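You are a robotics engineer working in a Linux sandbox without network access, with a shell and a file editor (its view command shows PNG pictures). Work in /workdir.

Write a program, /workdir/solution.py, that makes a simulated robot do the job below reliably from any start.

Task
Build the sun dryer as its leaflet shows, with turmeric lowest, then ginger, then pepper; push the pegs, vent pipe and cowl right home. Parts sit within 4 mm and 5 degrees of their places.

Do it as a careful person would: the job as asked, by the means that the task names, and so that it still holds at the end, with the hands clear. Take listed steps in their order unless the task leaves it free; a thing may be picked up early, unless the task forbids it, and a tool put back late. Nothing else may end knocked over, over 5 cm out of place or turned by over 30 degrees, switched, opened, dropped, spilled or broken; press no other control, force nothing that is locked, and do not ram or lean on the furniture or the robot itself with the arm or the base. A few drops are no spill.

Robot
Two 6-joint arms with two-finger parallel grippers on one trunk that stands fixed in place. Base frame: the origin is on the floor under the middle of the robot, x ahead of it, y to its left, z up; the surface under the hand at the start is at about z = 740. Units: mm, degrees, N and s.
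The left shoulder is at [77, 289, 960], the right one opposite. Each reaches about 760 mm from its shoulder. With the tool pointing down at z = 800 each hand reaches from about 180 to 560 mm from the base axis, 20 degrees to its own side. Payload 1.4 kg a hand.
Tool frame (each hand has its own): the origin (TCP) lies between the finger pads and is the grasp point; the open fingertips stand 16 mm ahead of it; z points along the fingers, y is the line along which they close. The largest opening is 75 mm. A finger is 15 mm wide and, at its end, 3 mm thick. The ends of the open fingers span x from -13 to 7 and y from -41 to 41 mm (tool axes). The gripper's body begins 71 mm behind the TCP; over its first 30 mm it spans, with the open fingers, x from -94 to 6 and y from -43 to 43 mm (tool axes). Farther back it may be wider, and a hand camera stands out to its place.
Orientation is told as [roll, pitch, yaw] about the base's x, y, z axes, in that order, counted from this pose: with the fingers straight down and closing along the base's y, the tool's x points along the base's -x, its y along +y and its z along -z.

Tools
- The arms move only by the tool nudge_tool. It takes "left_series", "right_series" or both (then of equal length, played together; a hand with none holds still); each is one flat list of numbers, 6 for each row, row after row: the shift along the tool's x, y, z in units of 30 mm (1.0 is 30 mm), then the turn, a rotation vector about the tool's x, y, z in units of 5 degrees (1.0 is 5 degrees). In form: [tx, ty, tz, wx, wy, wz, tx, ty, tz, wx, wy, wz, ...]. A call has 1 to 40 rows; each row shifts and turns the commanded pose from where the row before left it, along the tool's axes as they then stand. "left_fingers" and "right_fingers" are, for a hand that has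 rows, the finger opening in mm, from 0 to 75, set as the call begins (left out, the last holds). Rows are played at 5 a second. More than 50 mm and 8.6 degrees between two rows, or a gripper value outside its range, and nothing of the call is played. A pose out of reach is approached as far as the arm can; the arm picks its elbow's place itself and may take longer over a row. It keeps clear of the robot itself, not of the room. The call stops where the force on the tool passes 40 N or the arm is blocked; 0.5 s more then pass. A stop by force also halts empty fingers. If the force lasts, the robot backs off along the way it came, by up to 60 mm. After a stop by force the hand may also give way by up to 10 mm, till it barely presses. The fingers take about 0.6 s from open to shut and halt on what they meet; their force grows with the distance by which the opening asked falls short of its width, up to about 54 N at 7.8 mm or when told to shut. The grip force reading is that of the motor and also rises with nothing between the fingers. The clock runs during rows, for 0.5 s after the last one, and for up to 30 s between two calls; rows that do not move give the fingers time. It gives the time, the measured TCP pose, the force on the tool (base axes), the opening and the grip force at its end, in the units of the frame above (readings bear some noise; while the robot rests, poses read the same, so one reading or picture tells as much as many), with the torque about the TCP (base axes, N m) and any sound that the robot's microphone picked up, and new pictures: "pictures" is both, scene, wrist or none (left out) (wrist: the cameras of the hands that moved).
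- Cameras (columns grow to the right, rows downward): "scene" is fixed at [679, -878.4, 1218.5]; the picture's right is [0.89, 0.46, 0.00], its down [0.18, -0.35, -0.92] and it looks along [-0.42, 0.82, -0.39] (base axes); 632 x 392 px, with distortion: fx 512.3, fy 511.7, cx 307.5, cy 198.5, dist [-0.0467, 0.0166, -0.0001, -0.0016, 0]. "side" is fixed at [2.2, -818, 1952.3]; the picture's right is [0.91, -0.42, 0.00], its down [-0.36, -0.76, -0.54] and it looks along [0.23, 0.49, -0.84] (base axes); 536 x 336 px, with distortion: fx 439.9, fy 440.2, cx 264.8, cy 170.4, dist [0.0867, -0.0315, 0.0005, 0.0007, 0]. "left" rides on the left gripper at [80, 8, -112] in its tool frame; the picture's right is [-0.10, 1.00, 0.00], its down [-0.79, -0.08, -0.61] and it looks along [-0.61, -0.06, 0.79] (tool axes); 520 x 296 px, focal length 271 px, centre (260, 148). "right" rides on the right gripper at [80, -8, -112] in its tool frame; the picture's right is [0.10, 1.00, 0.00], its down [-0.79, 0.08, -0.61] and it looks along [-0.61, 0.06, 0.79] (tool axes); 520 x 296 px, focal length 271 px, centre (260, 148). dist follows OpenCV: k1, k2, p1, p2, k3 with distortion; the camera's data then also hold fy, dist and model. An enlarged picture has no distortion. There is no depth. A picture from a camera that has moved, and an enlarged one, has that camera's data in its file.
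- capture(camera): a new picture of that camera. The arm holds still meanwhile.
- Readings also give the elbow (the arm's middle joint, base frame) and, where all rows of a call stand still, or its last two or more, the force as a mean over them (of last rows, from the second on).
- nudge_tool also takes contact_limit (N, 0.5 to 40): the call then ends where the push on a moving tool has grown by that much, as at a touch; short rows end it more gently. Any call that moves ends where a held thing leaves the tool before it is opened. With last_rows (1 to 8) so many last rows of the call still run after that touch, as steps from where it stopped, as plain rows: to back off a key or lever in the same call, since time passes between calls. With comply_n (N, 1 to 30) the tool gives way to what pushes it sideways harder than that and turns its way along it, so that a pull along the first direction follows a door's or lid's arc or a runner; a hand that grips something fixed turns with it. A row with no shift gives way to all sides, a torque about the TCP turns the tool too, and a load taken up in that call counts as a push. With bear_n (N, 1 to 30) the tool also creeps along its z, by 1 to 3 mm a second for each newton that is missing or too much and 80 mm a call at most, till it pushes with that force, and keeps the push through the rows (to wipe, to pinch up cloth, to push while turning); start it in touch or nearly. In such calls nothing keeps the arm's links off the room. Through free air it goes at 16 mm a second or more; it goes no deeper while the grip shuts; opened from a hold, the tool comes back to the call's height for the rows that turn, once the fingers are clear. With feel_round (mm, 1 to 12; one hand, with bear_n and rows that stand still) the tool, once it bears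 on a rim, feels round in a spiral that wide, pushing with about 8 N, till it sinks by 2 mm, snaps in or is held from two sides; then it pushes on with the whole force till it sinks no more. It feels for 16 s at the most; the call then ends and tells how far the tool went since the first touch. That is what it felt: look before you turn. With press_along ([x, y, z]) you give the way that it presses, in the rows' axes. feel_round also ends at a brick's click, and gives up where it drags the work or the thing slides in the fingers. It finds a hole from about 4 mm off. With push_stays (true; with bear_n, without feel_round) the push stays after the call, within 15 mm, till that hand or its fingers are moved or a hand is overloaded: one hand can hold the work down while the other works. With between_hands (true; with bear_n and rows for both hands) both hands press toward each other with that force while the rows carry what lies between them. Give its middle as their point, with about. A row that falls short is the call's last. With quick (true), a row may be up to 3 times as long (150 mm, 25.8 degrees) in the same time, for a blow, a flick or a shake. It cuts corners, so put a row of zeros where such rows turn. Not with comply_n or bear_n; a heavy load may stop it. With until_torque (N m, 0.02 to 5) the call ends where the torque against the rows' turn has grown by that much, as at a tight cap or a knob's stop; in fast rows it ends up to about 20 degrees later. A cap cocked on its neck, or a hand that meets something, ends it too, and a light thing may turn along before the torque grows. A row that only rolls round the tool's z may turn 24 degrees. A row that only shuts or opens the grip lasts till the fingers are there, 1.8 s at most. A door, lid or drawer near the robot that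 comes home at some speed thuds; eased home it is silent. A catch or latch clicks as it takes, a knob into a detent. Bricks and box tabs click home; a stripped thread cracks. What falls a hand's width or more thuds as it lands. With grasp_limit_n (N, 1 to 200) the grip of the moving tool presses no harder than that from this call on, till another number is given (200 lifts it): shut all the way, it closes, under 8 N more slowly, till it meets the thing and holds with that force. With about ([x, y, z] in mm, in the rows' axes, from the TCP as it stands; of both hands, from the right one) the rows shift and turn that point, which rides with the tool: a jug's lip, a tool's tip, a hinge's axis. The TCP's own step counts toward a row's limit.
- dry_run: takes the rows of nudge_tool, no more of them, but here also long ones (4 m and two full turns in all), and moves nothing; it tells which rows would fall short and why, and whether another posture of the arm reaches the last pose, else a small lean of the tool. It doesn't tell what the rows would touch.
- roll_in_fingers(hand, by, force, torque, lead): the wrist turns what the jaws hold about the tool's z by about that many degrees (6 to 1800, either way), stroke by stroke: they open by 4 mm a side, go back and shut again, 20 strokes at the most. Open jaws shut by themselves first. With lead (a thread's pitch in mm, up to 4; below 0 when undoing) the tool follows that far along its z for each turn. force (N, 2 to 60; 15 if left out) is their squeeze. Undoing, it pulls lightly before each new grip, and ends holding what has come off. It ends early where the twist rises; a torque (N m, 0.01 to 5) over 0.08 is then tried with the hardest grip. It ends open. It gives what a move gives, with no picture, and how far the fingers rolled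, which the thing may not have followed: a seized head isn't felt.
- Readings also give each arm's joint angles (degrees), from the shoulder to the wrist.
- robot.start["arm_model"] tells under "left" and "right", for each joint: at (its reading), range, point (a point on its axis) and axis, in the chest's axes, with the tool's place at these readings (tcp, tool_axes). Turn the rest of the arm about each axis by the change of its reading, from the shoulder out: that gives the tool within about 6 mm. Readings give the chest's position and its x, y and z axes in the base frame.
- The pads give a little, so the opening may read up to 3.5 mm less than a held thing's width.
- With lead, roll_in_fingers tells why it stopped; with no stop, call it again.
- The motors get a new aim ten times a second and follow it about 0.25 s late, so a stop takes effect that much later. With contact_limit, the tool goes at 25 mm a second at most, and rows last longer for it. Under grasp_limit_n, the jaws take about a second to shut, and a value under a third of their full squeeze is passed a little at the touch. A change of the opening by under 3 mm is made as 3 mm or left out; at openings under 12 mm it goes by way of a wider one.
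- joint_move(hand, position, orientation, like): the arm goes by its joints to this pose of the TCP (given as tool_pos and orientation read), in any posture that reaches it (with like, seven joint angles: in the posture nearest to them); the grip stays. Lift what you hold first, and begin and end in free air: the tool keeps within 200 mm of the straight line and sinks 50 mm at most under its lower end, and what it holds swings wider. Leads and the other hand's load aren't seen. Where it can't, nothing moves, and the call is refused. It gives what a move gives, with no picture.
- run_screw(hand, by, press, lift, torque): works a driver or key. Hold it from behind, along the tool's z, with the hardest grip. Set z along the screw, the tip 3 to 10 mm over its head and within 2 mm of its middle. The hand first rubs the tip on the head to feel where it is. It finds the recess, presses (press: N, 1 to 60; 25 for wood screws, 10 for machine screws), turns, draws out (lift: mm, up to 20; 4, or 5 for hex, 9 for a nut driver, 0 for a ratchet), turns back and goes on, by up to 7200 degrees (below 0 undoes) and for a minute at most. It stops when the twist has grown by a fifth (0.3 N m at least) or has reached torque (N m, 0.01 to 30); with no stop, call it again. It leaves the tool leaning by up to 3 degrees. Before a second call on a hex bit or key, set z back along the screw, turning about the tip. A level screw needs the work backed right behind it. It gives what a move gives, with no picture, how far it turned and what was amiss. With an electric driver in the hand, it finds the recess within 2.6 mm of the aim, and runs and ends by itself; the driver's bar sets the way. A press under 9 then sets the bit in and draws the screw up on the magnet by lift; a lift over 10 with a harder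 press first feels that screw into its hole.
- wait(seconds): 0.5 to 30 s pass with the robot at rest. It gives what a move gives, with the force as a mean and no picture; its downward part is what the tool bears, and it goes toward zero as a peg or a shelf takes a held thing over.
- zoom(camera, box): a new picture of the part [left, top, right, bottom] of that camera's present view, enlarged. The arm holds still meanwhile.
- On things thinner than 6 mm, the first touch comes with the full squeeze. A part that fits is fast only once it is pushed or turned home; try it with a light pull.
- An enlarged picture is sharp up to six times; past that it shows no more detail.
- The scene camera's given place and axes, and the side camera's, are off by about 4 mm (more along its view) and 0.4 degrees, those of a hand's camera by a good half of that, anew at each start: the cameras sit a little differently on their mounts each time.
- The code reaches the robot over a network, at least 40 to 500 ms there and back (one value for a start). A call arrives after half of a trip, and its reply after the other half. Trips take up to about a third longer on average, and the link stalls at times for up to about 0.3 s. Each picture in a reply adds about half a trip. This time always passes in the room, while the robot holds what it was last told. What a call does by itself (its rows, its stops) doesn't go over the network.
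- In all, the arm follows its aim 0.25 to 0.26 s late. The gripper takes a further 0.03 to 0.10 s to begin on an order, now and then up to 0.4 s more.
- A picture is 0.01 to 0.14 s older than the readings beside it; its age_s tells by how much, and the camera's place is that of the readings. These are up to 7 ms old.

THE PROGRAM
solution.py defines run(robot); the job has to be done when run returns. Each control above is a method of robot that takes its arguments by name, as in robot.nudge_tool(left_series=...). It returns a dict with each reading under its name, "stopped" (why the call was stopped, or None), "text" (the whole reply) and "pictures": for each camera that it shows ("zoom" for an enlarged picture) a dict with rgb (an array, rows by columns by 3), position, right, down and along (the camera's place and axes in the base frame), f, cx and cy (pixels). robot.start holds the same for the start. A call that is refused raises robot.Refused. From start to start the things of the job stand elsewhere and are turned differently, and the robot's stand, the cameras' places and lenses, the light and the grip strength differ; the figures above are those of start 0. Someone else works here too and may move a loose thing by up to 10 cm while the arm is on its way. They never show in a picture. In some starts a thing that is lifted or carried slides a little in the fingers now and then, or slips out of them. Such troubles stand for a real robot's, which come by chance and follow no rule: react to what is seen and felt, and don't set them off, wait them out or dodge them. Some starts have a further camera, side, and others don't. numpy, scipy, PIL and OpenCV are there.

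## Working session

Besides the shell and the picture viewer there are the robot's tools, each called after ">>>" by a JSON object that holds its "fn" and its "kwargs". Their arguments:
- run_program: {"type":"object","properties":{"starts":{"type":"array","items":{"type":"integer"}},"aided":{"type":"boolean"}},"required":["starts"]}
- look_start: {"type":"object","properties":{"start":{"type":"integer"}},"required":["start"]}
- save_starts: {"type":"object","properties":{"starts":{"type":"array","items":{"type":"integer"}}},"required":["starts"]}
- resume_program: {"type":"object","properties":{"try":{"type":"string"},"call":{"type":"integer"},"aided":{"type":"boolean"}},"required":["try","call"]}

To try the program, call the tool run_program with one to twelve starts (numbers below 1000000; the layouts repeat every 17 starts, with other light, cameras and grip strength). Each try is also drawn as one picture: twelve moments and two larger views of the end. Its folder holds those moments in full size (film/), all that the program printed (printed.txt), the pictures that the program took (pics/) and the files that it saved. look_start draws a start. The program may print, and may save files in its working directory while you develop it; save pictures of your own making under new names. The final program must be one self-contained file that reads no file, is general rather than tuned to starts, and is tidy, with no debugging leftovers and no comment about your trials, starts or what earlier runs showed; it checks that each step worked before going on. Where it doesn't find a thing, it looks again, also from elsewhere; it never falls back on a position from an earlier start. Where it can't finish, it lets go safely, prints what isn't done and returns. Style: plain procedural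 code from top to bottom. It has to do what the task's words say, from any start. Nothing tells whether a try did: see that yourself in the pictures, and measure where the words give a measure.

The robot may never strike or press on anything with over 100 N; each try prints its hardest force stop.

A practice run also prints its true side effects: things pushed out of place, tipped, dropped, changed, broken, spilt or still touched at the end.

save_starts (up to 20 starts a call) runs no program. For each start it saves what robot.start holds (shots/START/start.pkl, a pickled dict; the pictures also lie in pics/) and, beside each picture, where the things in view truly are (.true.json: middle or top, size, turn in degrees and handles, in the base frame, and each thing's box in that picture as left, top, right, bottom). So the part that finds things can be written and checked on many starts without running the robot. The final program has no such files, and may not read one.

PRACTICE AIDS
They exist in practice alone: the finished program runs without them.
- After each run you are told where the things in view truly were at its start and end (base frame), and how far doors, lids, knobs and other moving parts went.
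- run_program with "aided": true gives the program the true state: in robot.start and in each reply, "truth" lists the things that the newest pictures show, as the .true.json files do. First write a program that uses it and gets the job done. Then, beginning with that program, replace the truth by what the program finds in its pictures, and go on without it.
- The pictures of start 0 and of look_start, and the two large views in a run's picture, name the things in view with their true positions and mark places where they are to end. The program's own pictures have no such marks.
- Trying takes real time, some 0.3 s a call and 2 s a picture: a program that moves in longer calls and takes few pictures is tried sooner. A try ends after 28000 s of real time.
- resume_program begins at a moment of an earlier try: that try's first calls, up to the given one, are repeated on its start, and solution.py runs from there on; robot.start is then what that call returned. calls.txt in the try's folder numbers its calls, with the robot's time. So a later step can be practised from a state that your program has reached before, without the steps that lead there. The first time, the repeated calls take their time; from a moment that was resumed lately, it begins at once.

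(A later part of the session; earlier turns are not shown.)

View /tmp/s352.png

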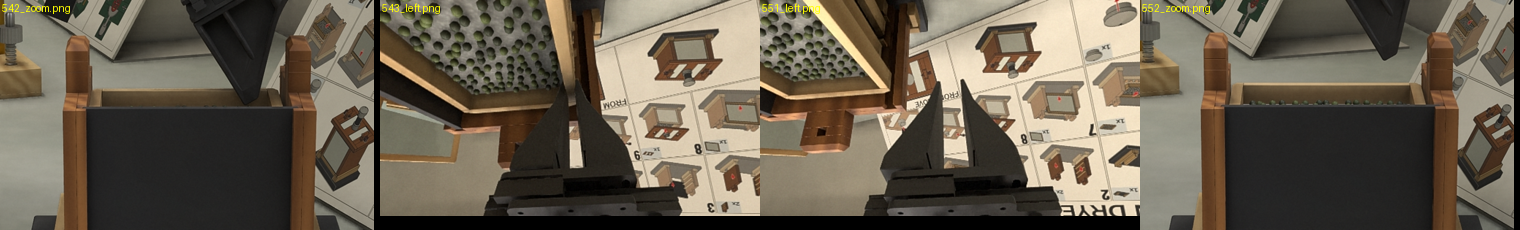

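```bash
cd /workdir; ls; wc -l src/*; cat src/90_job.py
```

```text
__pycache__
build.py
dev
lay.py
mont.py
pics
runs
shots
solution.py
src
start0
   160 src/10_frames.py
   166 src/20_models.py
   164 src/30_filter.py
   242 src/40_vision.py
    83 src/45_looking.py
   284 src/50_finding.py
   266 src/60_plan.py
   218 src/65_sites.py
   138 src/70_motion.py
   420 src/80_skills.py
   236 src/90_job.py
  2377 total
# ---------------------------------------------------------------- the job

SURVEY = np.array([[-10, -5, 85, 78, 105, -100], [15, -5, 90, 75, 115, -90], [40, -10, 95, 70, 120, -100],
                   [60, 20, 75, 60, 110, -100], [45, 35, 55, 70, 110, -100], [25, 5, 85, 75, 90, 0],
                   [35, 10, 80, 70, 75, 90]], float)  # joint angles that hold a hand's camera high over the bench
OVER_BENCH, OVER_BACK = (0, 900, -900, 900, 0, TABLE + 175, 0), (580, 900, -900, 900, 0, TABLE + 275, 0)
BY_SIZE = ('base', 'holder', 'roof') + SIDES + PANELS + TRAYS + ('leaflet', 'pipe', 'cowl') + PEGS
MOST_SETBACKS, MOST_TRIES = 14, 10
TROUBLES = (Setback, ValueError, LookupError, ArithmeticError, cv2.error)  # a fit or plan that breaks down is a setback too


def survey_pictures(scatter):
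    """Pictures of the whole bench from high above; scatter (degrees) gives other viewpoints."""
    park_both()
    pictures = [snapshot('scene')]
    for hand in HANDS:
        poses = SURVEY + RNG.uniform(-scatter, scatter, SURVEY.shape) * (1.5, 0.7, 0.7, 0.7, 1, 2)
        for q in poses[clearance(hand, poses, gripper_balls(12), obstacles(hand)) > 25]:
            if try_going(hand, q, 12):
                pictures.append(snapshot(hand))
        park(hand)
    return pictures


def close_pictures(name):
    """Pictures from several sides of the place where a thing was last known."""
    x, y, _ = outline(name).mean(0)
    hand, pictures = HANDS[int(y < 0)], []
    for _ in range(4):
        if go_to_view(hand, box(x - 80, x + 80, y - 80, y + 80, TABLE + 20, TABLE + 120), [], (280, 450)):
            pictures.append(snapshot(hand))
            study(pictures[-1], W['things'])
    park(hand)
    return pictures


def find_rack(pictures):
    """Finds the holder with the four boards that stand in it at the start."""
    if find('rack', pictures):
        W['nodes']['holder'] = W['nodes'].pop('rack')
        W['things'][-1:] = ['holder', *IN_HOLDER]
        for name, T in IN_HOLDER.items():
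            put(name, 'holder', T, spread((0.5, 0.5, 0.2), 0.3) + level_spread(name, T, 1.0, 0.3))


def still_there(pictures, name):
    """Whether pictures show a thing where it was, or show too little of that place to tell."""
    now = dict(state=dict(W['state']))
    loosen(name, level_spread(name, pose(name), *((0.7, 0.5) if name in W['seated'] else (2, 1.5))))
    shown = by_sight(pictures, name)[0][:4]
    match = study_stored(shown, name)
    log('   still', name, len(shown), match)  # DEV
    revisit(now)
    return len(shown) < 2 or match > (POOR_MATCH if name in W['done'] else FAIR_MATCH)


def seek_again(name, pictures):
    """Searches for a part that was lost. One that was built in and lies nowhere else is only hidden in the dryer."""
    slots = [site for site in slots_for(name) if apart(site['pose'], pose(name))[0] < 200]
    pictures = close_pictures(name) + pictures
    note_seek(name, pictures)  # DEV
    found = find(name, pictures, [site['pose'] for site in slots])
    slots = [site for site in slots if found and np.less(misfit(name, site['pose']), (5, 15 if name in PEGS else 6)).all()]
    if not found and name in W['done']:
        W['things'].append(name)
        return
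    W['seated'].pop(name, None)
    for site in slots[:1]:
        put(name, site['frame'], inv(pose(site['frame'])) @ pose(name), without_spin(name, spread(0.8, 0.8)))
        if 'home' in site:
            W['seated'][name] = site['home']
    if name not in W['seated']:
        W['done'].discard(name)
        W['pushed'].discard(name)


def seek(name, pictures):
    if name in W['homes']:
        seek_again(name, pictures)
    elif name == 'holder' and name not in W['nodes']:
        find_rack(pictures)
    elif name not in IN_HOLDER or 'holder' in W['nodes']:
        find(name, pictures)


def survey(needed):
    """Looks over the bench, checks what is known and finds what isn't. It looks again from elsewhere for what is needed."""
    pictures = []
    for scatter in (6 * bool(W['setbacks']), 12, 20):
        new = survey_pictures(scatter)
        pictures = new + pictures[:16]
        for name in BY_SIZE:
            if name in W['things'] and not still_there(new, name):
                lose(name)
            if name not in W['things']:
                seek(name, pictures)
        name_trays(new)
        if all(name in W['things'] for name in needed):
            still_there(new, 'shelf')
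            note_bench(pictures)
            W['unseen'] += [OVER_BACK] * ('leaflet' not in W['things'])
            note_survey(pictures)  # DEV
            return
    raise Setback('not found: ' + ', '.join(name for name in needed if name not in W['things']))


def set_aside(hand, name):
    """Puts a held part back where it came from or, failing that, on a free place."""
    tried = []
    for _ in range(4):
        sites = [W['grip']['source']] + sorted(stopover_sites(name, 4000), key=lambda site: site['cost'])[:300]
        site = next((site for site in sites if all(apart(site['pose'], T)[0] > 30 for T in tried)
                     and (site['frame'] or 'shelf') in W['things'] and like_pose(hand, name, site) is not None), None)
        if site is None:
            break
        tried.append(site['pose'])
        try:
            return put_in(hand, name, site)
        except Setback as problem:
            log('  SETBACK aside', problem)  # DEV
            print(f'Setting the {name} aside: {problem}')
            if not W['held'][hand] or W['state'][hand]['gap'] < 1.5:
                return None
    for _ in range(12):
        lower = shift(z=-min(25, outline(name)[:, 2].min() - TABLE + 3)) @ pose(hand)
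        if not joint_room(hand, joints_for(hand, lower)) > 0 or not glide(hand, lower, 4, contact_limit=8):
            break
    relax(hand)
    return set_fingers(hand, W['grip']['openings'])


def free_hands():
    """Leaves both hands empty and clear of the work, whatever state a step was left in."""
    for hand in HANDS:
        name = W['held'][hand]
        if name and W['state'][hand]['gap'] > 1.5:
            set_aside(hand, name)
        if W['held'][hand]:
            put(name, None, pose(name), np.eye(6))
            W['held'][hand] = None
            lose(name)
        if pose(hand)[2, 3] < TABLE + 260:
            relax(hand)
            balls, boxes = gripper_balls(W['state'][hand]['gap']), obstacles(hand)
            poses = np.array([shift(z=up) @ pose(hand) @ shift(z=-back) for up, back in ((40, 0), (25, 20), (0, 40), (20, 0))])
            gaps = np.minimum(clearance(hand, joints_for(hand, poses), balls, boxes), 12)
            if gaps.max() > -99:
                glide(hand, poses[gaps.argmax()], 6, contact_limit=20)


def move(name, plan):
    log('PLAN', name, plan['hand'], plan['costs'], plan['target']['frame'], tw(plan['poses']))  # DEV
    checkpoint(name)  # DEV
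    W['grip'] = plan
    take(name, plan)
    put_in(plan['hand'], name, plan['target'])


def prepare():
    """Plans the steps. Small parts to which the growing dryer would bar the way are first moved to handier places."""
    steps = plan_steps()
    W['homes'] = {name: step['home'] for name, step in steps.items()}
    log('front', heading(W['homes']['back']), {name: round(step['cost']) for name, step in steps.items()})  # DEV
    for name in PUSH_FITS:
        endings, later = steps[name]['endings'], steps[name]['boxes']
        if all(plan['costs'] > 40 for plan in direct_plans(name, site_of(name), endings, later)):
            plans = relays(name, site_of(name), boxes_for(name), endings, later)
            if plans:
                move(name, cheapest(plans))
    W['planned'] = True


def is_home(name):
    if name not in W['seated'] or (name in PUSH_FITS and name not in W['pushed']):
        return False
    mm, degrees = misfit(name, pose('base') @ W['homes'][name])
    log('  home?', name, mm, degrees)  # DEV
    return mm < (2.8 if name in TRAYS else 3.3) and (degrees < 4.2 or name in PEGS)


def advance(name):
    """Does the next thing that brings a part toward its home."""
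    W['tries'][name] += 1
    if is_home(name):
        W['done'].add(name)
        for peg in PEGS if name in (PEGS[-1], STEPS[-1]) else ():
            inspect_peg(peg)
    elif name in PEGS and name in W['seated'] and misfit(name, pose('base') @ W['seated'][name])[0] < 24:
        pinch_home(name)
    else:
        move(name, choose_plan(name))


def steps_left():
    """The parts still to be worked on. One that is in the dryer but can't be got to sit better doesn't hold up the rest."""
    return [name for name in STEPS if name not in W['done'] and (W['tries'][name] < MOST_TRIES or name not in W['seated'])]


def build():
    """Works through the steps. After a setback it frees the hands, looks over the bench and, if it hasn't begun, plans anew."""
    while steps_left():
        name = steps_left()[0]
        if W['tries'][name] >= MOST_TRIES:
            raise Setback(f'the {name} did not come to sit in its place')
        try:
            if W['upset'] or name not in W['things']:
                free_hands()
                survey(('base', name) if W['seated'] else ('base',) + STEPS)
                W.update(upset=False, planned=bool(W['seated']))
            elif not W['planned']:
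                prepare()
            else:
                advance(name)
        except TROUBLES as problem:
            log('SETBACK', name, problem, '' if isinstance(problem, Setback) else 'CRASH ' + _tb.format_exc())  # DEV
            print(f'Working on the {name}: {problem}')
            W.update(upset=True, setbacks=W['setbacks'] + 1)
            if W['setbacks'] > MOST_SETBACKS:
                raise


def run(robot):
    W['robot'] = robot
    W['robot'] = dev_start(robot)  # DEV
    start_filter(robot.start)
    W.update(things=['shelf'], unseen=[OVER_BENCH, OVER_BACK], homes={}, seated={}, pushed=set(), done=set(),
             tries=dict.fromkeys(STEPS, 0), snaps=0, setbacks=0, upset=True, planned=False)
    for stint in (build, free_hands, park_both):
        try:
            stint()
        except TROUBLES as problem:
            log('SETBACK last', problem, '' if isinstance(problem, Setback) else 'CRASH ' + _tb.format_exc())  # DEV
            print('Stopped:', problem)
    left_over = [name for name in STEPS if name not in W['done']]
    print('Not done: ' + ', '.join(left_over) if left_over else 'The dryer is built.')
    dev_end()  # DEV
```

```bash
cd /workdir; cat src/80_skills.py
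```

```text
# ---------------------------------------------------------------- handling

# What takes a part, where that isn't both sides, and how high above their own origins such parts take it.
ANCHORS = {'pipe': ('roof',), 'cowl': ('pipe',)}
MOUTH_HEIGHTS = {'side': 125, 'roof': 28, 'pipe': 54}
LET_GO_ABOVE = {'peg': 0.5, 'tray': 0.8}  # mm; other parts are pressed lightly onto their seats
FIRM = 200  # lifts the limit on the grip's force
PINCHED_SPAN = 36  # the widest that the fingers stand about a tenon and the head of a peg that is home


def path_to(hand, goal, gap):
    name, upright = W['held'][hand], None
    balls = gripper_balls(max(gap, W['state'][hand]['gap']))
    if name:
        T = relative(name, hand)[0]
        balls = np.vstack([balls, load_balls(name, T)])
        upright = T[:3, 2] if KIND[name] == 'tray' else None
    return find_path(hand, true_joints(hand), goal, balls, obstacles(hand, [name]), upright)


def try_going(hand, goal, gap=None):
    """Takes an arm to true joint angles and tells whether there was a clear way.

    The fingers go to gap first if they have room, else at the end, so that they never close on what they have just left."""
    change = gap is not None and abs(gap - W['state'][hand]['gap']) > 1.5
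    if change:
        sweep = np.vstack([gripper_balls(width) for width in np.linspace(W['state'][hand]['gap'], gap, 5)])
        if clearance(hand, true_joints(hand)[None], sweep, obstacles(hand), -20)[0] > 6:
            set_fingers(hand, gap)
            change = False
    path = path_to(hand, goal, gap if change else 0)
    if path is None:
        return False
    travel(hand, path)
    if change:
        set_fingers(hand, gap)
    return True


def go(hand, goal, gap=None):
    if not try_going(hand, goal, gap):
        raise Setback('no clear way was found')


def go_near(hand, poses, gap=None):
    """Goes to the first of some tool poses that is within reach and has room, or else to the roomiest."""
    name, q = W['held'][hand], joints_for(hand, poses)
    balls = gripper_balls(gap or W['state'][hand]['gap'])
    if name:
        balls = np.vstack([balls, load_balls(name, relative(name, hand)[0])])
    room = np.minimum(clearance(hand, q, balls, obstacles(hand, [name])), 10) + 2 * np.minimum(joint_room(hand, q), 4)
    go(hand, q[room.argmax()], gap)


def park(hand):
    if np.abs(true_joints(hand) - PARK).max() > 10:
        go(hand, PARK)


def park_both():
    for hand in HANDS:
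        park(hand)


def go_to_view(hand, points, leave_out, distances):
    """Takes a hand to where its camera sees many of the points. Tells whether it found such a place."""
    view = find_view(hand, points, leave_out, distances)
    return view is not None and try_going(hand, view, 12)


def pass_through(hand, offsets, **options):
    """Moves the tool, without turning it, through offsets from where it is."""
    start = pose(hand)
    return all(glide(hand, shift(*offset) @ start, **options) for offset in offsets)


def misfit(name, T):
    """How far a thing is from a pose, in mm and degrees, going by the nearest of its like poses."""
    offsets = inv(T @ ALIKE[KIND[name]]) @ pose(name)
    middle, turns = model_of(name)['middle'], to_twist(offsets)[:, 3:] * (1, 1, model_of(name)['turns'] > 0)
    nearest = apart(np.eye(4), offsets)[1].argmin()
    return np.linalg.norm(apply(offsets[nearest], middle) - middle), np.degrees(np.linalg.norm(turns[nearest]))


def anchored(seat, anchors):
    """The pose of a seat in the dryer, going by where some of its parts really are."""
    real = np.array([apply(relative(other, 'base')[0], (0, 0, MOUTH_HEIGHTS[KIND[other]]))[0] for other in anchors])
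    ideal = np.array([apply(W['seated'][other], (0, 0, MOUTH_HEIGHTS[KIND[other]]))[0] for other in anchors])
    skew = np.degrees((real[0, 1] - real[-1, 1]) / (ideal[0, 0] - ideal[-1, 0])) if len(anchors) == 2 else 0.0
    return pose('base') @ shift(*(real - ideal).mean(0)) @ turn('z', skew) @ seat


def site_pose(name, site):
    """Where a thing has to go at a site."""
    if site['frame'] != 'base' or name in SIDES:
        return (pose(site['frame']) if site['frame'] else np.eye(4)) @ site['seat']
    if name in PEGS:
        return anchored(site['seat'], [min(SIDES, key=lambda side: apart(W['seated'][side], site['seat'])[0])])
    return anchored(site['seat'], ANCHORS.get(name, SIDES))


def in_tool_spread(name, T, mm, degrees):
    """Covariance, in a held thing's axes, from standard deviations in the tool's; T is its pose in the tool."""
    A = adjoint(inv(T))
    return without_spin(name, A @ spread(mm, degrees) @ A.T)


def lose(name):
    """Notes that a thing is no longer where it was known, and keeps the arms off that part of the bench."""
    (x0, y0, _), (x1, y1, top) = outline(name).min(0), outline(name).max(0)
    W['unseen'].append((x0 - 100, x1 + 100, y0 - 100, y1 + 100, 0, min(top, TABLE + 195), 0))
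    W['things'] = [other for other in W['things'] if other != name]


def check_place(name, pictures):
    """Makes sure that a thing still stands where it was seen."""
    before = pose(name)
    spreads = [level_spread(name, before, 0.3, 0.3), level_spread(name, before, 10, 7)]
    matches = study_together(pictures, name, spreads)
    log('  place', name, np.round(matches, 2), misfit(name, before))  # DEV
    if max(matches, default=1) > GOOD_MATCH and misfit(name, before)[0] < 8:
        return
    if max(matches, default=1) < GOOD_MATCH:
        for T in lookalikes(name, before)[::-1] if W['nodes'][name]['parent'] is None else ():
            put(name, None, T, level_spread(name, T, 4, 4))
            if max(study_together(pictures, name, spreads[:1]), default=0) > GOOD_MATCH:
                break
        else:
            lose(name)
    raise Setback(f'the {name} was not where it had been seen')


def check_grip(hand, pictures):
    """Measures how the held thing sits in the fingers; it can slide and turn between their pads."""
    name = W['held'][hand]
    T = relative(name, hand)[0]
    spreads = [in_tool_spread(name, T, (1.2, 0.15, 1.2), (0.5, 2, 0.5)), in_tool_spread(name, T, (8, 0.3, 8), (1.5, 12, 1.5))]
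    matches = study_together(pictures, name, spreads)
    log('  grip', name, np.round(matches, 2), 'slid', tw(relative(name, hand)[0] @ inv(W['nodes'][name]['pose'])))  # DEV
    if W['state'][hand]['gap'] < 1.5:
        raise Setback(f'the {name} slipped out of the fingers')
    return max(matches, default=0) > GOOD_MATCH


def look_at(cameras, points, names):
    """Enlarged pictures of some points, with the named things fitted to them."""
    pictures = [picture for picture in (snapshot(camera, points) for camera in cameras) if picture]
    for picture in pictures:
        study(picture, names)
    return pictures


def check_bench(hand, leave_out):
    """Makes sure, as far as the scene camera and a hand's camera show them, that the other things have not been moved."""
    matches = {name: [] for name in W['things'] if name != leave_out}
    for picture in (snapshot('scene'), snapshot(hand)):
        for name in matches:
            matches[name] += [fit['match'] for fit in study(picture, [name]) if fit['worth'] > 25]
    for name in matches:
        if name not in ('shelf', 'leaflet') and W['nodes'][name]['parent'] is None and max(matches[name], default=1) < FAIR_MATCH:
            log('  ODD', name, np.round(matches[name], 2))  # DEV
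            check_place(name, look_at([hand, 'scene'], outline(name), []))


def dryer(leave_out=None):
    return ['base'] + [name for name in W['seated'] if name != leave_out]


def take(name, plan):
    """Looks at a thing from close by, grips it, lifts it and checks the grip."""
    hand, grasp, opening, hover = plan['hand'], plan['poses'], plan['openings'], shift(*plan['source']['empty'][0])
    park(OTHER[hand])
    go_near(hand, np.array([shift(z=up) @ pose(name) @ grasp @ shift(z=-back)
                            for back, up in ((65, 0), (45, 25), (25, 45), (0, 60), (45, 0), (0, 42))]), opening)
    check_bench(hand, name)
    check_place(name, look_at([hand, 'scene'], outline(name), []))
    log_truth(name)  # DEV
    go(hand, joints_for(hand, hover @ pose(name) @ grasp))
    settle(hand, hover @ pose(name) @ grasp, 1.2)
    check_place(name, look_at([hand, 'scene'], outline(name), []))
    goal = pose(name) @ grasp
    settle(hand, hover @ goal, 1.2)
    if not glide(hand, goal, 5, contact_limit=14) and not glide(hand, goal, 4, contact_limit=10):
        raise Setback('the fingers met something')
    settle(hand, goal, 1.2, (0, 0, 0), 3)
    log('  before grip', tw(inv(pose(hand)) @ goal))  # DEV
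    set_fingers(hand, 0, grasp_limit_n=FIRM)
    if not -4.4 < W['state'][hand]['gap'] - plan['widths'] < 2:
        set_fingers(hand, opening)
        raise Setback(f'the fingers missed the {name}')
    in_hand = from_twist(to_twist(relative(name, hand)[0] @ grasp) * (1, 0, 1, 0, 1, 0)) @ inv(grasp)
    put(name, hand, in_hand, in_tool_spread(name, in_hand, (0.8, 0.3, 0.8), 0.8))
    W['held'][hand] = name
    W['seated'].pop(name, None)
    W['pushed'].discard(name)
    pass_through(hand, plan['source']['loaded'][::-1], pace=6)
    check_grip(hand, look_at([hand, 'scene'], outline(name), []))
    mm, degrees = apart(inv(in_hand), inv(relative(name, hand)[0]))
    if mm > 7 or degrees > 12:
        raise Setback(f'the {name} slid in the fingers')


def like_pose(hand, name, site):
    """The like pose in which the held thing goes to a site most easily with the grip as it is, or None."""
    grasp = dict(poses=inv(relative(name, hand)[0])[None], widths=np.array([W['grip']['widths']]),
                 openings=np.array([W['grip']['openings']]))
    costs = rate_grasps(hand, name, dict(site, pose=site_pose(name, site)), grasp, obstacles(hand, [name], False), -1.5)[:, 0]
    return ALIKE[KIND[name]][costs.argmin()] if np.isfinite(costs.min()) else None


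def look_at_work(hand, name, site, helper=False):
    """Measures a held part together with what is to take it; the other hand's camera can add a view."""
    points = np.vstack([outline(name), apply(site_pose(name, site) @ inv(pose(name)), outline(name))])
    fixed = {'base': dryer(), 'holder': ['holder'], None: []}[site['frame']]
    helper = helper and go_to_view(OTHER[hand], points, [name], (200, 380))
    pictures = look_at(['scene', hand] + [OTHER[hand]] * helper, points, [])
    if fixed:
        matches = study_together(pictures, fixed[0], [level_spread(fixed[0], pose(fixed[0]), mm, mm / 2) for mm in (0.2, 6)])
        for other in fixed[1:]:
            loosen(other, without_spin(other, spread(0.15, 0.15)))
        matches += [fit['match'] for picture in pictures for fit in study(picture, fixed[1:])]
        if max(matches, default=1) < FAIR_MATCH:
            lose(fixed[0])
            raise Setback(f'the {fixed[0]} was not where it had been seen')
    seen = check_grip(hand, pictures)
    log('  doubt', doubt(name, 'base'), 'helper', helper)  # DEV
    park(OTHER[hand])
    return seen


def tool_goal(hand, site, offset):
    """The tool's pose that holds its part at an offset from a site."""
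    name = W['held'][hand]
    return shift(*offset) @ site_pose(name, site) @ site['like'] @ inv(relative(name, hand)[0])


def slide(hand, T, way):
    """Takes the tool by feel through offsets from a pose. Tells whether it got to the last without being held up."""
    for last, offset in zip(way, way[1:]):
        goal, direction = shift(*offset) @ T, (offset - last) / np.linalg.norm(offset - last)
        for _ in range(2):
            glide(hand, goal, 4, contact_limit=16)
            lag = (goal - pose(hand))[:3, 3] @ direction
            log('  at', offset, 'lag', lag, tw(inv(goal) @ pose(hand)))  # DEV
            if lag < 2.6:
                break
        else:
            return False
    return True


def draw_out(hand, T, site):
    """Takes a part back out the way it came; T is the tool's pose at the way's end. Tells whether it came free."""
    relax(hand)
    here = (pose(hand) - T)[:3, 3]
    return slide(hand, T, [here] + [offset for offset in site['loaded'][::-1] if np.linalg.norm(offset) > np.linalg.norm(here) + 4])


def comes_to_rest(hand, name, site):
    """Brings a part that has passed its way in to rest. Tells whether it is then seen to be in its place."""
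    if KIND[name] not in LET_GO_ABOVE:
        glide(hand, tool_goal(hand, site, (0, 0, -1.5)), 2, contact_limit=12)
    look_at_work(hand, name, site)
    if name in TRAYS:
        settle(hand, tool_goal(hand, site, (0, 0, LET_GO_ABOVE['tray'])), 0.9)
    mm, degrees = misfit(name, site_pose(name, site))
    log('  held misfit', mm, degrees)  # DEV
    if name in PEGS:
        return mm < min(6, 22 - site.get('short', 0)) and degrees < 25
    return mm < (3.2 if site['frame'] else 6) and degrees < 6


def let_go(hand, name, site):
    """Takes the push off a thing that stands, opens the fingers, backs away and sees where it has come to rest."""
    relax(hand)
    T = pose(name)
    if name == 'pane':  # the inner finger has to rise past the top tray's rim before it opens wide
        set_fingers(hand, W['grip']['widths'] + 3.5)
        glide(hand, shift(z=4) @ pose(hand), 2)
    set_fingers(hand, W['grip']['openings'])
    W['held'][hand] = None
    if site['frame']:
        put(name, site['frame'], inv(pose(site['frame'])) @ T, without_spin(name, spread(0.8, 0.8)))
    else:
        T = shift(*T[:2, 3], site['seat'][2, 3]) @ inv(shift(*site['seat'][:3, 3])) @ site['seat'] @ site['like']
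        put(name, None, T, level_spread(name, T, 2.5, 2.5))
    if 'home' in site:
        W['seated'][name] = site['home']
    pass_through(hand, site['empty'])
    wide = without_spin(name, spread(5, 5)) if site['frame'] else level_spread(name, T, 10, 10)
    matches = study_together(look_at([hand, 'scene'], outline(name), dryer(name)), name, [wide * 0])
    if min(matches, default=0) < GOOD_MATCH:
        go_to_view(hand, outline(name), [name], (200, 380))
        matches = study_together(look_at([hand, 'scene'], outline(name), dryer(name)), name, [wide * 0, wide])
    log('  result', name, np.round(matches, 2), misfit(name, site_pose(name, site)))  # DEV
    log_truth(name)  # DEV
    if max(matches, default=1) < FAIR_MATCH:
        raise Setback(f'the {name} did not stay where it was put')


def choose_like(hand, name, site):
    site['like'] = like_pose(hand, name, site)
    if site['like'] is None:
        raise Setback(f'with this grip, the place for the {name} is out of reach')


def put_in(hand, name, site):
    """Carries the held thing to a site and puts it in; where it is held up, it is drawn back and measured anew."""
    look, mouth, *inside = site['loaded']
    steps = int(np.linalg.norm(inside[0] - mouth) / 4.5) + 2 if inside else 1
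    way = np.vstack([np.linspace(mouth, (inside + [mouth])[0], steps)] + inside[1:] + [(0, 0, LET_GO_ABOVE.get(KIND[name], 0))])
    inward = (way[1] - way[0]) / np.linalg.norm(way[1] - way[0])
    choose_like(hand, name, site)
    go_near(hand, np.array([tool_goal(hand, site, look + (0, 0, rise)) for rise in (25, 12, 0)]))
    look_at_work(hand, name, site)
    for tried in range(4):
        choose_like(hand, name, site)
        go(hand, joints_for(hand, tool_goal(hand, site, look)))
        settle(hand, tool_goal(hand, site, look), 1.2)
        if site['frame'] != 'base':
            check_bench(hand, name)
        seen = look_at_work(hand, name, site, tried > 0)
        if site['frame'] and not tried and (not seen or doubt(name, site['frame']) > 0.8):
            look_at_work(hand, name, site, True)
        log_truth(name)  # DEV
        checkpoint('hover ' + name)  # DEV
        end = tool_goal(hand, site, np.cross(inward, RNG.normal(0, 0.5 * max(tried - 1, 0), 3)))
        settle(hand, shift(*look) @ end, 1.5)
        settle(hand, shift(*mouth) @ end, 0.7, inward)
        snaps = W['snaps']
        try:
            rests = slide(hand, end, way) and comes_to_rest(hand, name, site)
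        except Setback:
            draw_out(hand, end, site)
            raise
        if rests and name in ('pipe', 'cowl') and 'home' in site:
            push_home(hand, name, snaps)
        if rests or not draw_out(hand, end, site):
            return let_go(hand, name, site)
    raise Setback(f'the {name} would not go in')


def push_home(hand, name, snaps):
    """Presses the held pipe or cowl down until it snaps in; snaps is the count from before it was set on."""
    for _ in range(2):
        if W['snaps'] == snaps:
            relax(hand)
            press_down(hand, pose(name)[:3, 3])
    if W['snaps'] > snaps:
        W['pushed'].add(name)


def shortfall(name):
    """How far a peg stands out of its tenon beyond its head's length, going by the side or by the roof that holds the side."""
    seat = W['seated'][name]
    return min(-(inv(T) @ pose(name))[0, 3] for T in (site_pose(name, seat_site(name, seat)), anchored(seat, ['roof'])))


def pinch_home(name):
    """Squeezes a peg that has been started home between two fingers, so that the push doesn't shift the dryer."""
    site, (poses, costs), choices = seat_site(name, W['seated'][name]), pinch_poses(20000), []
    short = shortfall(name)
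    behind, opening = shift(-max(short - 13, 0)), min(48 + 2 * max(short, 0), 75)
    for hand in HANDS:
        boxes, rooms, gaps = obstacles(hand, [name], False), [], []
        for offset, gap in ((shift(z=30) @ behind, opening), (behind, opening), (np.eye(4), 46)):
            q = joints_for(hand, site_pose(name, site) @ offset @ poses)
            rooms.append(joint_room(hand, q))
            gaps.append(clearance(hand, q, gripper_balls(gap), boxes))
        room, gap = np.min(rooms, 0), np.min(gaps, 0)
        choices += [dict(hand=hand, poses=poses[k], costs=costs[k] + 15 / room[k] + 2 / gap[k])
                    for k in np.flatnonzero((room > 1.5) & (gap > 0.5))]
    plan = cheapest(choices)
    hand = plan['hand']
    log('  pinch', hand, short, plan['costs'], len(choices), tw(plan['poses']))  # DEV

    def goal(offset):
        return site_pose(name, site) @ offset @ plan['poses']

    park(OTHER[hand])
    go(hand, joints_for(hand, goal(shift(z=30) @ behind)), opening)
    settle(hand, goal(shift(z=18) @ behind), 1.5)
    look_at([hand, 'scene'], np.vstack([outline(name), apply(site_pose(name, site), box(-30, 40, -35, 35, -20, 20))]), dryer())
    settle(hand, goal(shift(z=18) @ behind), 1.0)
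    if not glide(hand, goal(behind), 4, contact_limit=14) and not glide(hand, goal(behind), 3, contact_limit=10):
        raise Setback('the fingers met something')
    settle(hand, goal(np.eye(4)), 0.8, (0, 0, 0), 4)
    checkpoint('pinch ' + name)  # DEV
    for force in (FIRM, FIRM):
        set_fingers(hand, 0, grasp_limit_n=force)
    span = W['state'][hand]['gap']
    for force in (15, 4):  # let go at once, a peg springs back
        set_fingers(hand, 0, grasp_limit_n=force)
    for force in (4, FIRM):
        set_fingers(hand, 52, grasp_limit_n=force)
    pass_through(hand, RISE)
    put(name, 'base', inv(pose('base')) @ site_pose(name, site), spread((1.5, 0.4, 0.4), 1.5))
    pictures = look_at([hand, 'scene'], outline(name), dryer(name))
    matches = study_together(pictures, name, [np.zeros((6, 6)), np.diag([short ** 2, 0, 0, 0, 0, 0])])
    log('  pinched', span, np.round(matches, 2), tw(inv(site_pose(name, site)) @ pose(name)))  # DEV
    log_truth(name)  # DEV
    if max(matches, default=1) < FAIR_MATCH:
        raise Setback(f'the {name} is not in its hole')
    if span < PINCHED_SPAN and shortfall(name) < (2 if short > 4 else 2.8):
        W['pushed'].add(name)


def inspect_peg(name):
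    """Looks at a peg anew from close by. One that stands out again is no longer done."""
    points = apply(pose(name), box(-40, 40, -25, 25, -10, 20))
    hand = HANDS[int(points[:, 1].mean() < 0)]
    park(OTHER[hand])
    cameras = [hand] * go_to_view(hand, np.vstack([outline(name), points]), [name], (170, 280)) + ['scene']
    pictures = look_at(cameras, points, dryer(name))
    matches = study_together(pictures, name, [spread((1, 0.2, 0.2), 0.5), spread((8, 0.5, 0.5), 1)])
    log('  inspected', name, np.round(matches, 2), shortfall(name))  # DEV
    log_truth(name)  # DEV
    if max(matches, default=1) < FAIR_MATCH or shortfall(name) > 2.8:
        W['pushed'].discard(name)
        W['done'].discard(name)
```

```bash
cd /workdir; cat src/65_sites.py; cat dev/t_load.py
```

```text
# ---------------------------------------------------------------- where things are taken and set

# The parts' places on the base, in the leaflet's order. The base is alike both ways round.
SEATS = {'side 1': shift(-80, 0, 20), 'side 2': turn('z', 180) @ shift(-80, 0, 20), 'back': shift(0, 58, 20),
         'turmeric': shift(z=50), 'ginger': shift(z=82), 'pepper': shift(z=114), 'pane': shift(0, -58, 20),
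         'roof': shift(z=145), 'peg 1': shift(-88, 0, 164), 'peg 2': turn('z', 180) @ shift(-88, 0, 164),
         'pipe': shift(z=159), 'cowl': shift(z=203.2)}
STEPS = tuple(SEATS)
SIDES, PANELS, PEGS = ('side 1', 'side 2'), ('back', 'pane'), ('peg 1', 'peg 2')
PUSH_FITS = PEGS + ('pipe', 'cowl')
# A part's way in, as offsets from its seat: where it is looked at, just before the mouth, just inside it, and on.
INTO_SLOT = [(0, 0, 30), (0, 0, 24), (0, 0, 11)]
INTO_GROOVES = [(0, 0, 135), (0, 0, 129), (0, 0, 115), (0, 0, 80), (0, 0, 40)]
WAYS_IN = {'side': INTO_SLOT, 'back': INTO_GROOVES, 'pane': INTO_GROOVES,
           'tray': [(0, -132, 3), (0, -124, 3), (0, -106, 3), (0, -92, 3), (0, -45, 3), (0, 0, 3)],
           'roof': [(0, 0, 45), (0, 0, 39), (0, 0, 24)], 'peg': [(-36, 0, 16), (-33, 0, 0.5), (-21, 0, 0.5)],
           'pipe': [(0, 0, 24), (0, 0, 18), (0, 0, 5)], 'cowl': [(0, 0, 20), (0, 0, 14), (0, 0, 3)]}
WAYS_OUT = {'tray': [(0, 0, 18), (0, -35, 18), (0, -70, 18)]}  # the empty hand's
RISE = [(0, 0, 18), (0, 0, 42)]


def bench_site(name, T):
    """A place on the bench, with the offsets that a hand passes with and without the thing; they avoid the shelf's edge."""
    nearest = min(apply(T, model_of(name)['corners'])[:, 0].min(), T[0, 3] - 23)
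    out = np.clip(pose('shelf')[0, 3] + 22 - nearest, 0, 45)
    return dict(frame=None, seat=T, pose=T, loaded=np.array([(out, 0, 44), (0, 0, 16)]),
                empty=np.add(RISE, [(0, 0, 0), (out, 0, 0)]), cost=0)


def holder_site(name):
    seat = IN_HOLDER[name]
    return dict(bench_site(name, pose('holder') @ seat), frame='holder', seat=seat, loaded=np.array(INTO_SLOT, float))


def seat_site(name, home, short=0):
    """A place in the dryer. A peg is let go some way short of its home, where the fingers are clear of the tenon."""
    T = pose('base') @ home @ shift(-short)
    return dict(frame='base', seat=home @ shift(-short), home=home, pose=T, short=short, cost=short / 4,
                loaded=np.add(WAYS_IN[KIND[name]], (short, 0, 0)) @ T[:3, :3].T,
                empty=np.array(WAYS_OUT.get(KIND[name], RISE)) @ T[:3, :3].T)


def site_of(name):
    """The site where a thing stands now."""
    if name in W['seated']:
        return dict(seat_site(name, W['seated'][name]), pose=pose(name))
    if W['nodes'][name]['parent'] == 'holder':
        return dict(holder_site(name), pose=pose(name))
    return bench_site(name, pose(name))


def is_taken(name, seat):
    return any(other != name and apart(seat, taken)[0] < 0.5 for other, taken in W['seated'].items())


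def slots_for(name):
    """The sites in the dryer and in the holder where a part may be standing."""
    homes = [SEATS[panel] for panel in PANELS] if name in PANELS else [W['homes'][name]]
    shorts = range(0, 25, 6) if name in PEGS else (0,)
    sites = [seat_site(name, home, short) for home in homes if not is_taken(name, home) for short in shorts]
    return sites + ([holder_site(name)] if name in IN_HOLDER else [])


def target_sites(name, home):
    return [seat_site(name, home, short) for short in ((8, 14, 19) if name in PEGS else (0,))]


def stopover_sites(name, count):
    """Free places where a part can be set down to be taken anew."""
    if name in PANELS:
        return [holder_site(name)] + [seat_site(name, SEATS[panel]) for panel in PANELS if not is_taken(name, SEATS[panel])]
    T = (shift(RNG.uniform(200, 580, count), RNG.uniform(-480, 480, count), TABLE) @ turn('z', RNG.uniform(0, 360, count))
         @ REST_POSES[KIND[name]][0])
    balls = load_balls(name, np.eye(4))
    centres = apply(T, balls[:, :3])
    on_bench = (centres[..., :2] @ W['bench'][:, :2].T + W['bench'][:, 2]).max((1, 2)) < -15
    boxes = [(np.eye(4), np.array(limits, float), 0.0) for limits in W['unseen']]
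    boxes += [b for other in W['things'] if other != name for b in thing_boxes(other, pose(other))]
    gaps = np.where(on_bench, gaps_to(centres, balls[:, 3], boxes), 0)
    return [dict(bench_site(name, place), cost=(40 - gap) / 2) for place, gap in zip(T, gaps) if gap > 14]


def reach_at(hand, name, site, poses):
    """Joint angles along a site's ways for each like pose of the thing and each grasp, and the room they leave."""
    offsets = np.vstack([np.zeros(3), site['empty'], site['loaded']])
    q = joints_for(hand, shift(*offsets.T)[:, None, None] @ (site['pose'] @ ALIKE[KIND[name]][:, None] @ poses))
    return q, joint_room(hand, q).min(0)


def rate_grasps(hand, name, site, grasps, boxes, least=0.8):
    """Cost, by like pose and grasp, of handling a thing at a site; infinite where it can't be done."""
    q, room = reach_at(hand, name, site, grasps['poses'])
    gaps = np.where(room > least + 0.7, 40.0, -99.0)
    for k, (width, opening) in itertools.product(range(len(q)), set(zip(grasps['widths'], grasps['openings']))):
        empty, alive = k <= len(site['empty']), (gaps > least) & (grasps['widths'] == width)
        gaps[alive] = np.minimum(gaps[alive], clearance(hand, q[k][alive], gripper_balls(opening if empty else width),
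                                                        boxes + (thing_boxes(name, site['pose']) if empty else [])))
    rolled_over = ALIKE[KIND[name]][:, 2, 2, None] < 0.5
    costs = 50 / (np.maximum(room, 0) + 2) + 12 / (np.maximum(gaps - least, 0) + 1) + 40 * rolled_over + site['cost']
    return np.where(gaps > least, costs, np.inf)


def usable_grasps(hand, name, site, grasps, boxes):
    """Those grasps that serve at a site, the best first, with its cost added and turned to the best like pose."""
    grasps = subset(grasps, reach_at(hand, name, site, grasps['poses'])[1].max(0) > 1.5)
    costs = rate_grasps(hand, name, site, grasps, boxes)
    grasps = dict(grasps, costs=grasps['costs'] + costs.min(0), poses=ALIKE[KIND[name]][costs.argmin(0)] @ grasps['poses'])
    return subset(grasps, np.argsort(grasps['costs'])[:np.isfinite(grasps['costs']).sum()])


def transfers(hand, name, grasps, source, boxes, target):
    """Plans for taking a thing at the source with some of the grasps, which all serve at the target."""
    grasps = usable_grasps(hand, name, source, grasps, boxes)
    return [dict(subset(grasps, k), hand=hand, source=source, target=target) for k in range(min(4, len(grasps['costs'])))]


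def best_reach(hand, name, grasps, places):
    """For each of many poses of a thing, the most joint room that one of the grasps leaves above it."""
    poses = (ALIKE[KIND[name]][:, None] @ grasps['poses'][:40]).reshape(-1, 4, 4)
    poses = RNG.permutation(poses[(places[0] @ poses)[:, 2, 2] < -0.3])[:40]
    return joint_room(hand, joints_for(hand, shift(z=25) @ places[:, None] @ poses)).max(1, initial=-99)


def relays(name, source, boxes, endings, later):
    """Plans for bringing a thing to a stopover from which, among the later boxes, an ending (hand, grasps, target) can be had."""
    starts = {hand: usable_grasps(hand, name, source, GRASPS[KIND[name]], boxes[hand]) for hand in HANDS}
    stops = [stop for stop in stopover_sites(name, 4000)[:400] if apart(stop['pose'], source['pose'])[0] > 5]
    if not stops or not endings:
        return []
    places = np.array([stop['pose'] for stop in stops])
    reach = np.minimum(np.max([best_reach(hand, name, starts[hand], places) for hand in HANDS], 0),
                       np.max([best_reach(hand, name, grasps, places) for hand, grasps, _ in endings], 0))
    plans = []
    for k in np.argsort([stop['cost'] for stop in stops] - np.minimum(reach, 20))[:60]:
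        firsts = [plan for hand in HANDS for plan in transfers(
            hand, name, usable_grasps(hand, name, stops[k], subset(starts[hand], slice(150)), boxes[hand]),
            source, boxes[hand], stops[k])]
        onward = [plan['costs'] for hand, grasps, target in (endings if firsts else [])
                  for plan in transfers(hand, name, subset(grasps, slice(150)), stops[k], later[hand], target)]
        plans += [dict(plan, costs=plan['costs'] + min(onward)) for plan in (firsts if onward else [])]
        if len(plans) > 24:
            break
    return plans


def endings_at(name, targets, boxes):
    endings = [(hand, usable_grasps(hand, name, target, GRASPS[KIND[name]], boxes[hand]), target)
               for hand in HANDS for target in targets]
    return [ending for ending in endings if len(ending[1]['costs'])]


def direct_plans(name, source, endings, boxes):
    return [plan for hand, grasps, target in endings for plan in transfers(hand, name, grasps, source, boxes[hand], target)]


def cheapest(plans):
    """The best of some plans; after setbacks, chance has a growing share in the choice."""
    if not plans:
        raise Setback('no grasp was found that serves both where it lies and where it goes')
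    return min(plans, key=lambda plan: plan['costs'] * RNG.uniform(1, 1 + 0.1 * W['setbacks']))


def boxes_for(name):
    return {hand: obstacles(hand, [name], False) for hand in HANDS}


def choose_plan(name):
    """The hand and grasp with which to take a part: straight to its seat if that can be done, else to a stopover."""
    source, boxes = site_of(name), boxes_for(name)
    endings = endings_at(name, target_sites(name, W['homes'][name]), boxes)
    return cheapest(direct_plans(name, source, endings, boxes) or relays(name, source, boxes, endings, boxes))


def rehearse(degrees):
    """Goes through the steps in thought, with the dryer turned on its base and the farther side set first.

    Gives for each step the part's home, what will be in the way, the endings and the cost."""
    kept, steps = {key: W[key].copy() for key in ('x', 'P', 'nodes', 'seated')}, {}
    homes = {name: turn('z', degrees) @ seat for name, seat in SEATS.items()}
    homes.update(zip(SIDES, sorted([SEATS[side] for side in SIDES], key=lambda seat: -(pose('base') @ seat)[0, 3])))
    for name, home in homes.items():
        boxes = boxes_for(name)
        endings = endings_at(name, target_sites(name, home), boxes)
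        detour = (1000 if name == 'pane' else 60) + min([grasps['costs'][0] for _, grasps, _ in endings], default=5000)
        cost = min([plan['costs'] for plan in direct_plans(name, site_of(name), endings, boxes)], default=detour)
        steps[name] = dict(home=home, boxes=boxes, endings=endings, cost=cost)
        W['seated'][name] = home
        put(name, 'base', home, np.eye(6))
    W.update(kept)
    return steps


def plan_steps():
    """Chooses which way the dryer is to face and which peg goes where."""
    rehearsals, steps = [rehearse(0), rehearse(180)], {}
    for names in (PEGS, [name for name in STEPS if name not in PEGS]):
        best = np.argmin([sum(rehearsal[name]['cost'] for name in names) for rehearsal in rehearsals])
        steps.update({name: rehearsals[best][name] for name in names})
    return steps


def finger_depth(poses, x, y, z):
    """How far the deepest of some points on a plane lies inside a finger's outline, for each tool pose."""
    points = apply(inv(poses), np.array(list(itertools.product([x], np.linspace(*y, 7), np.linspace(*z, 7)))))
    across, along = points[..., 0], points[..., 2]
    return np.minimum(np.minimum(16 - along, 7 - across), 0.8 * (across + 5) + 0.6 * (16 - along)).max(1)


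def pinch_poses(count):
    """Tool poses in a peg's seat with one finger behind its head and the other on the tenon, beside its tip; and their costs."""
    lean, tilt, yaw, y, z = RNG.uniform((-75, -14, -20, -10, -4), (75, 14, 20, 10, 10), (count, 5)).T
    poses = (shift(-1, y, z) @ turn('z', yaw) @ turn('y', tilt) @ turn('x', lean) @ turn('z', RNG.choice((-90, 90), count))
             @ DOWN @ shift(z=-16))
    above_roof = apply(poses, box(-5, 7, -24, 24, 16, 16))[..., 2].min(1) + 7
    margins = np.min([finger_depth(poses, -18, (-7, 7), (-7, 7)) - 2, finger_depth(poses, 16, (-18, 18), (-7, 11.5)) - 2, above_roof]
                     + [-finger_depth(poses, x, (-3.5, 3.5), (-3.5, 3.5)) for x in (16, 26)], 0)
    keep = margins > 1.5
    return poses[keep], (np.hypot(tilt, yaw) / 6 + np.abs(lean) / 60 + 10 / np.clip(margins, 1, 3))[keep]
from t_plan import *
import t_plan
def fake(name,p):
    for tag,site in (('src',p['source']),('tgt',p['target'])):
        way=np.vstack([site['loaded'],np.zeros(3)]);way=np.vstack([np.linspace(a,b,6) for a,b in zip(way,way[1:])])
        balls=load_balls(name,site['pose']);c=balls[None,:,:3]+way[:,None]
        skip={'base':dryer(),'holder':['holder'],None:[]}[site['frame']]
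        for o in W['things']+['unseen']:
            if o==name or o in skip: continue
            boxes=[(np.eye(4),np.array(u,float),0.) for u in W['unseen']] if o=='unseen' else thing_boxes(o,pose(o))
            g=gaps_to(c,balls[:,3],boxes).min()
            if g<8: t_plan.OUT.append(f'>{name}/{tag}/{o}:{g:.0f}')
    fake_move(name,p)
prog.move=fake;t_plan.fake_move0=fake_move
def simulate():
    prepare();ok=True
    for n in STEPS:
        for k in range(4):
            if n in W['seated'] and apart(W['seated'][n],W['homes'][n])[0]<1: break
            try: fake(n,choose_plan(n))
            except Setback: t_plan.OUT.append(n+':-----');ok=False;break
        W['seated'][n]=W['homes'][n];put(n,'base',W['homes'][n],spread(.3,.1))
    return ok
for run in sys.argv[3:]:
  for k in range(int(sys.argv[2])):
    W.clear();restore(sorted(glob.glob(f'/workdir/runs/{run}/ck_*.pkl'))[0]);t_plan.OUT=[];t=time.time()
    d=displace(sys.argv[1],np.random.default_rng(k+int(run.split('start')[1]))) if sys.argv[1]!='-' else '-'
    ok=simulate();print('ok  ' if ok else 'FAIL','L',int(run[9:])%17,d,' '.join(o for o in t_plan.OUT if '---' in o or '>' in o),f'{time.time()-t:.0f}s',flush=True)
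```

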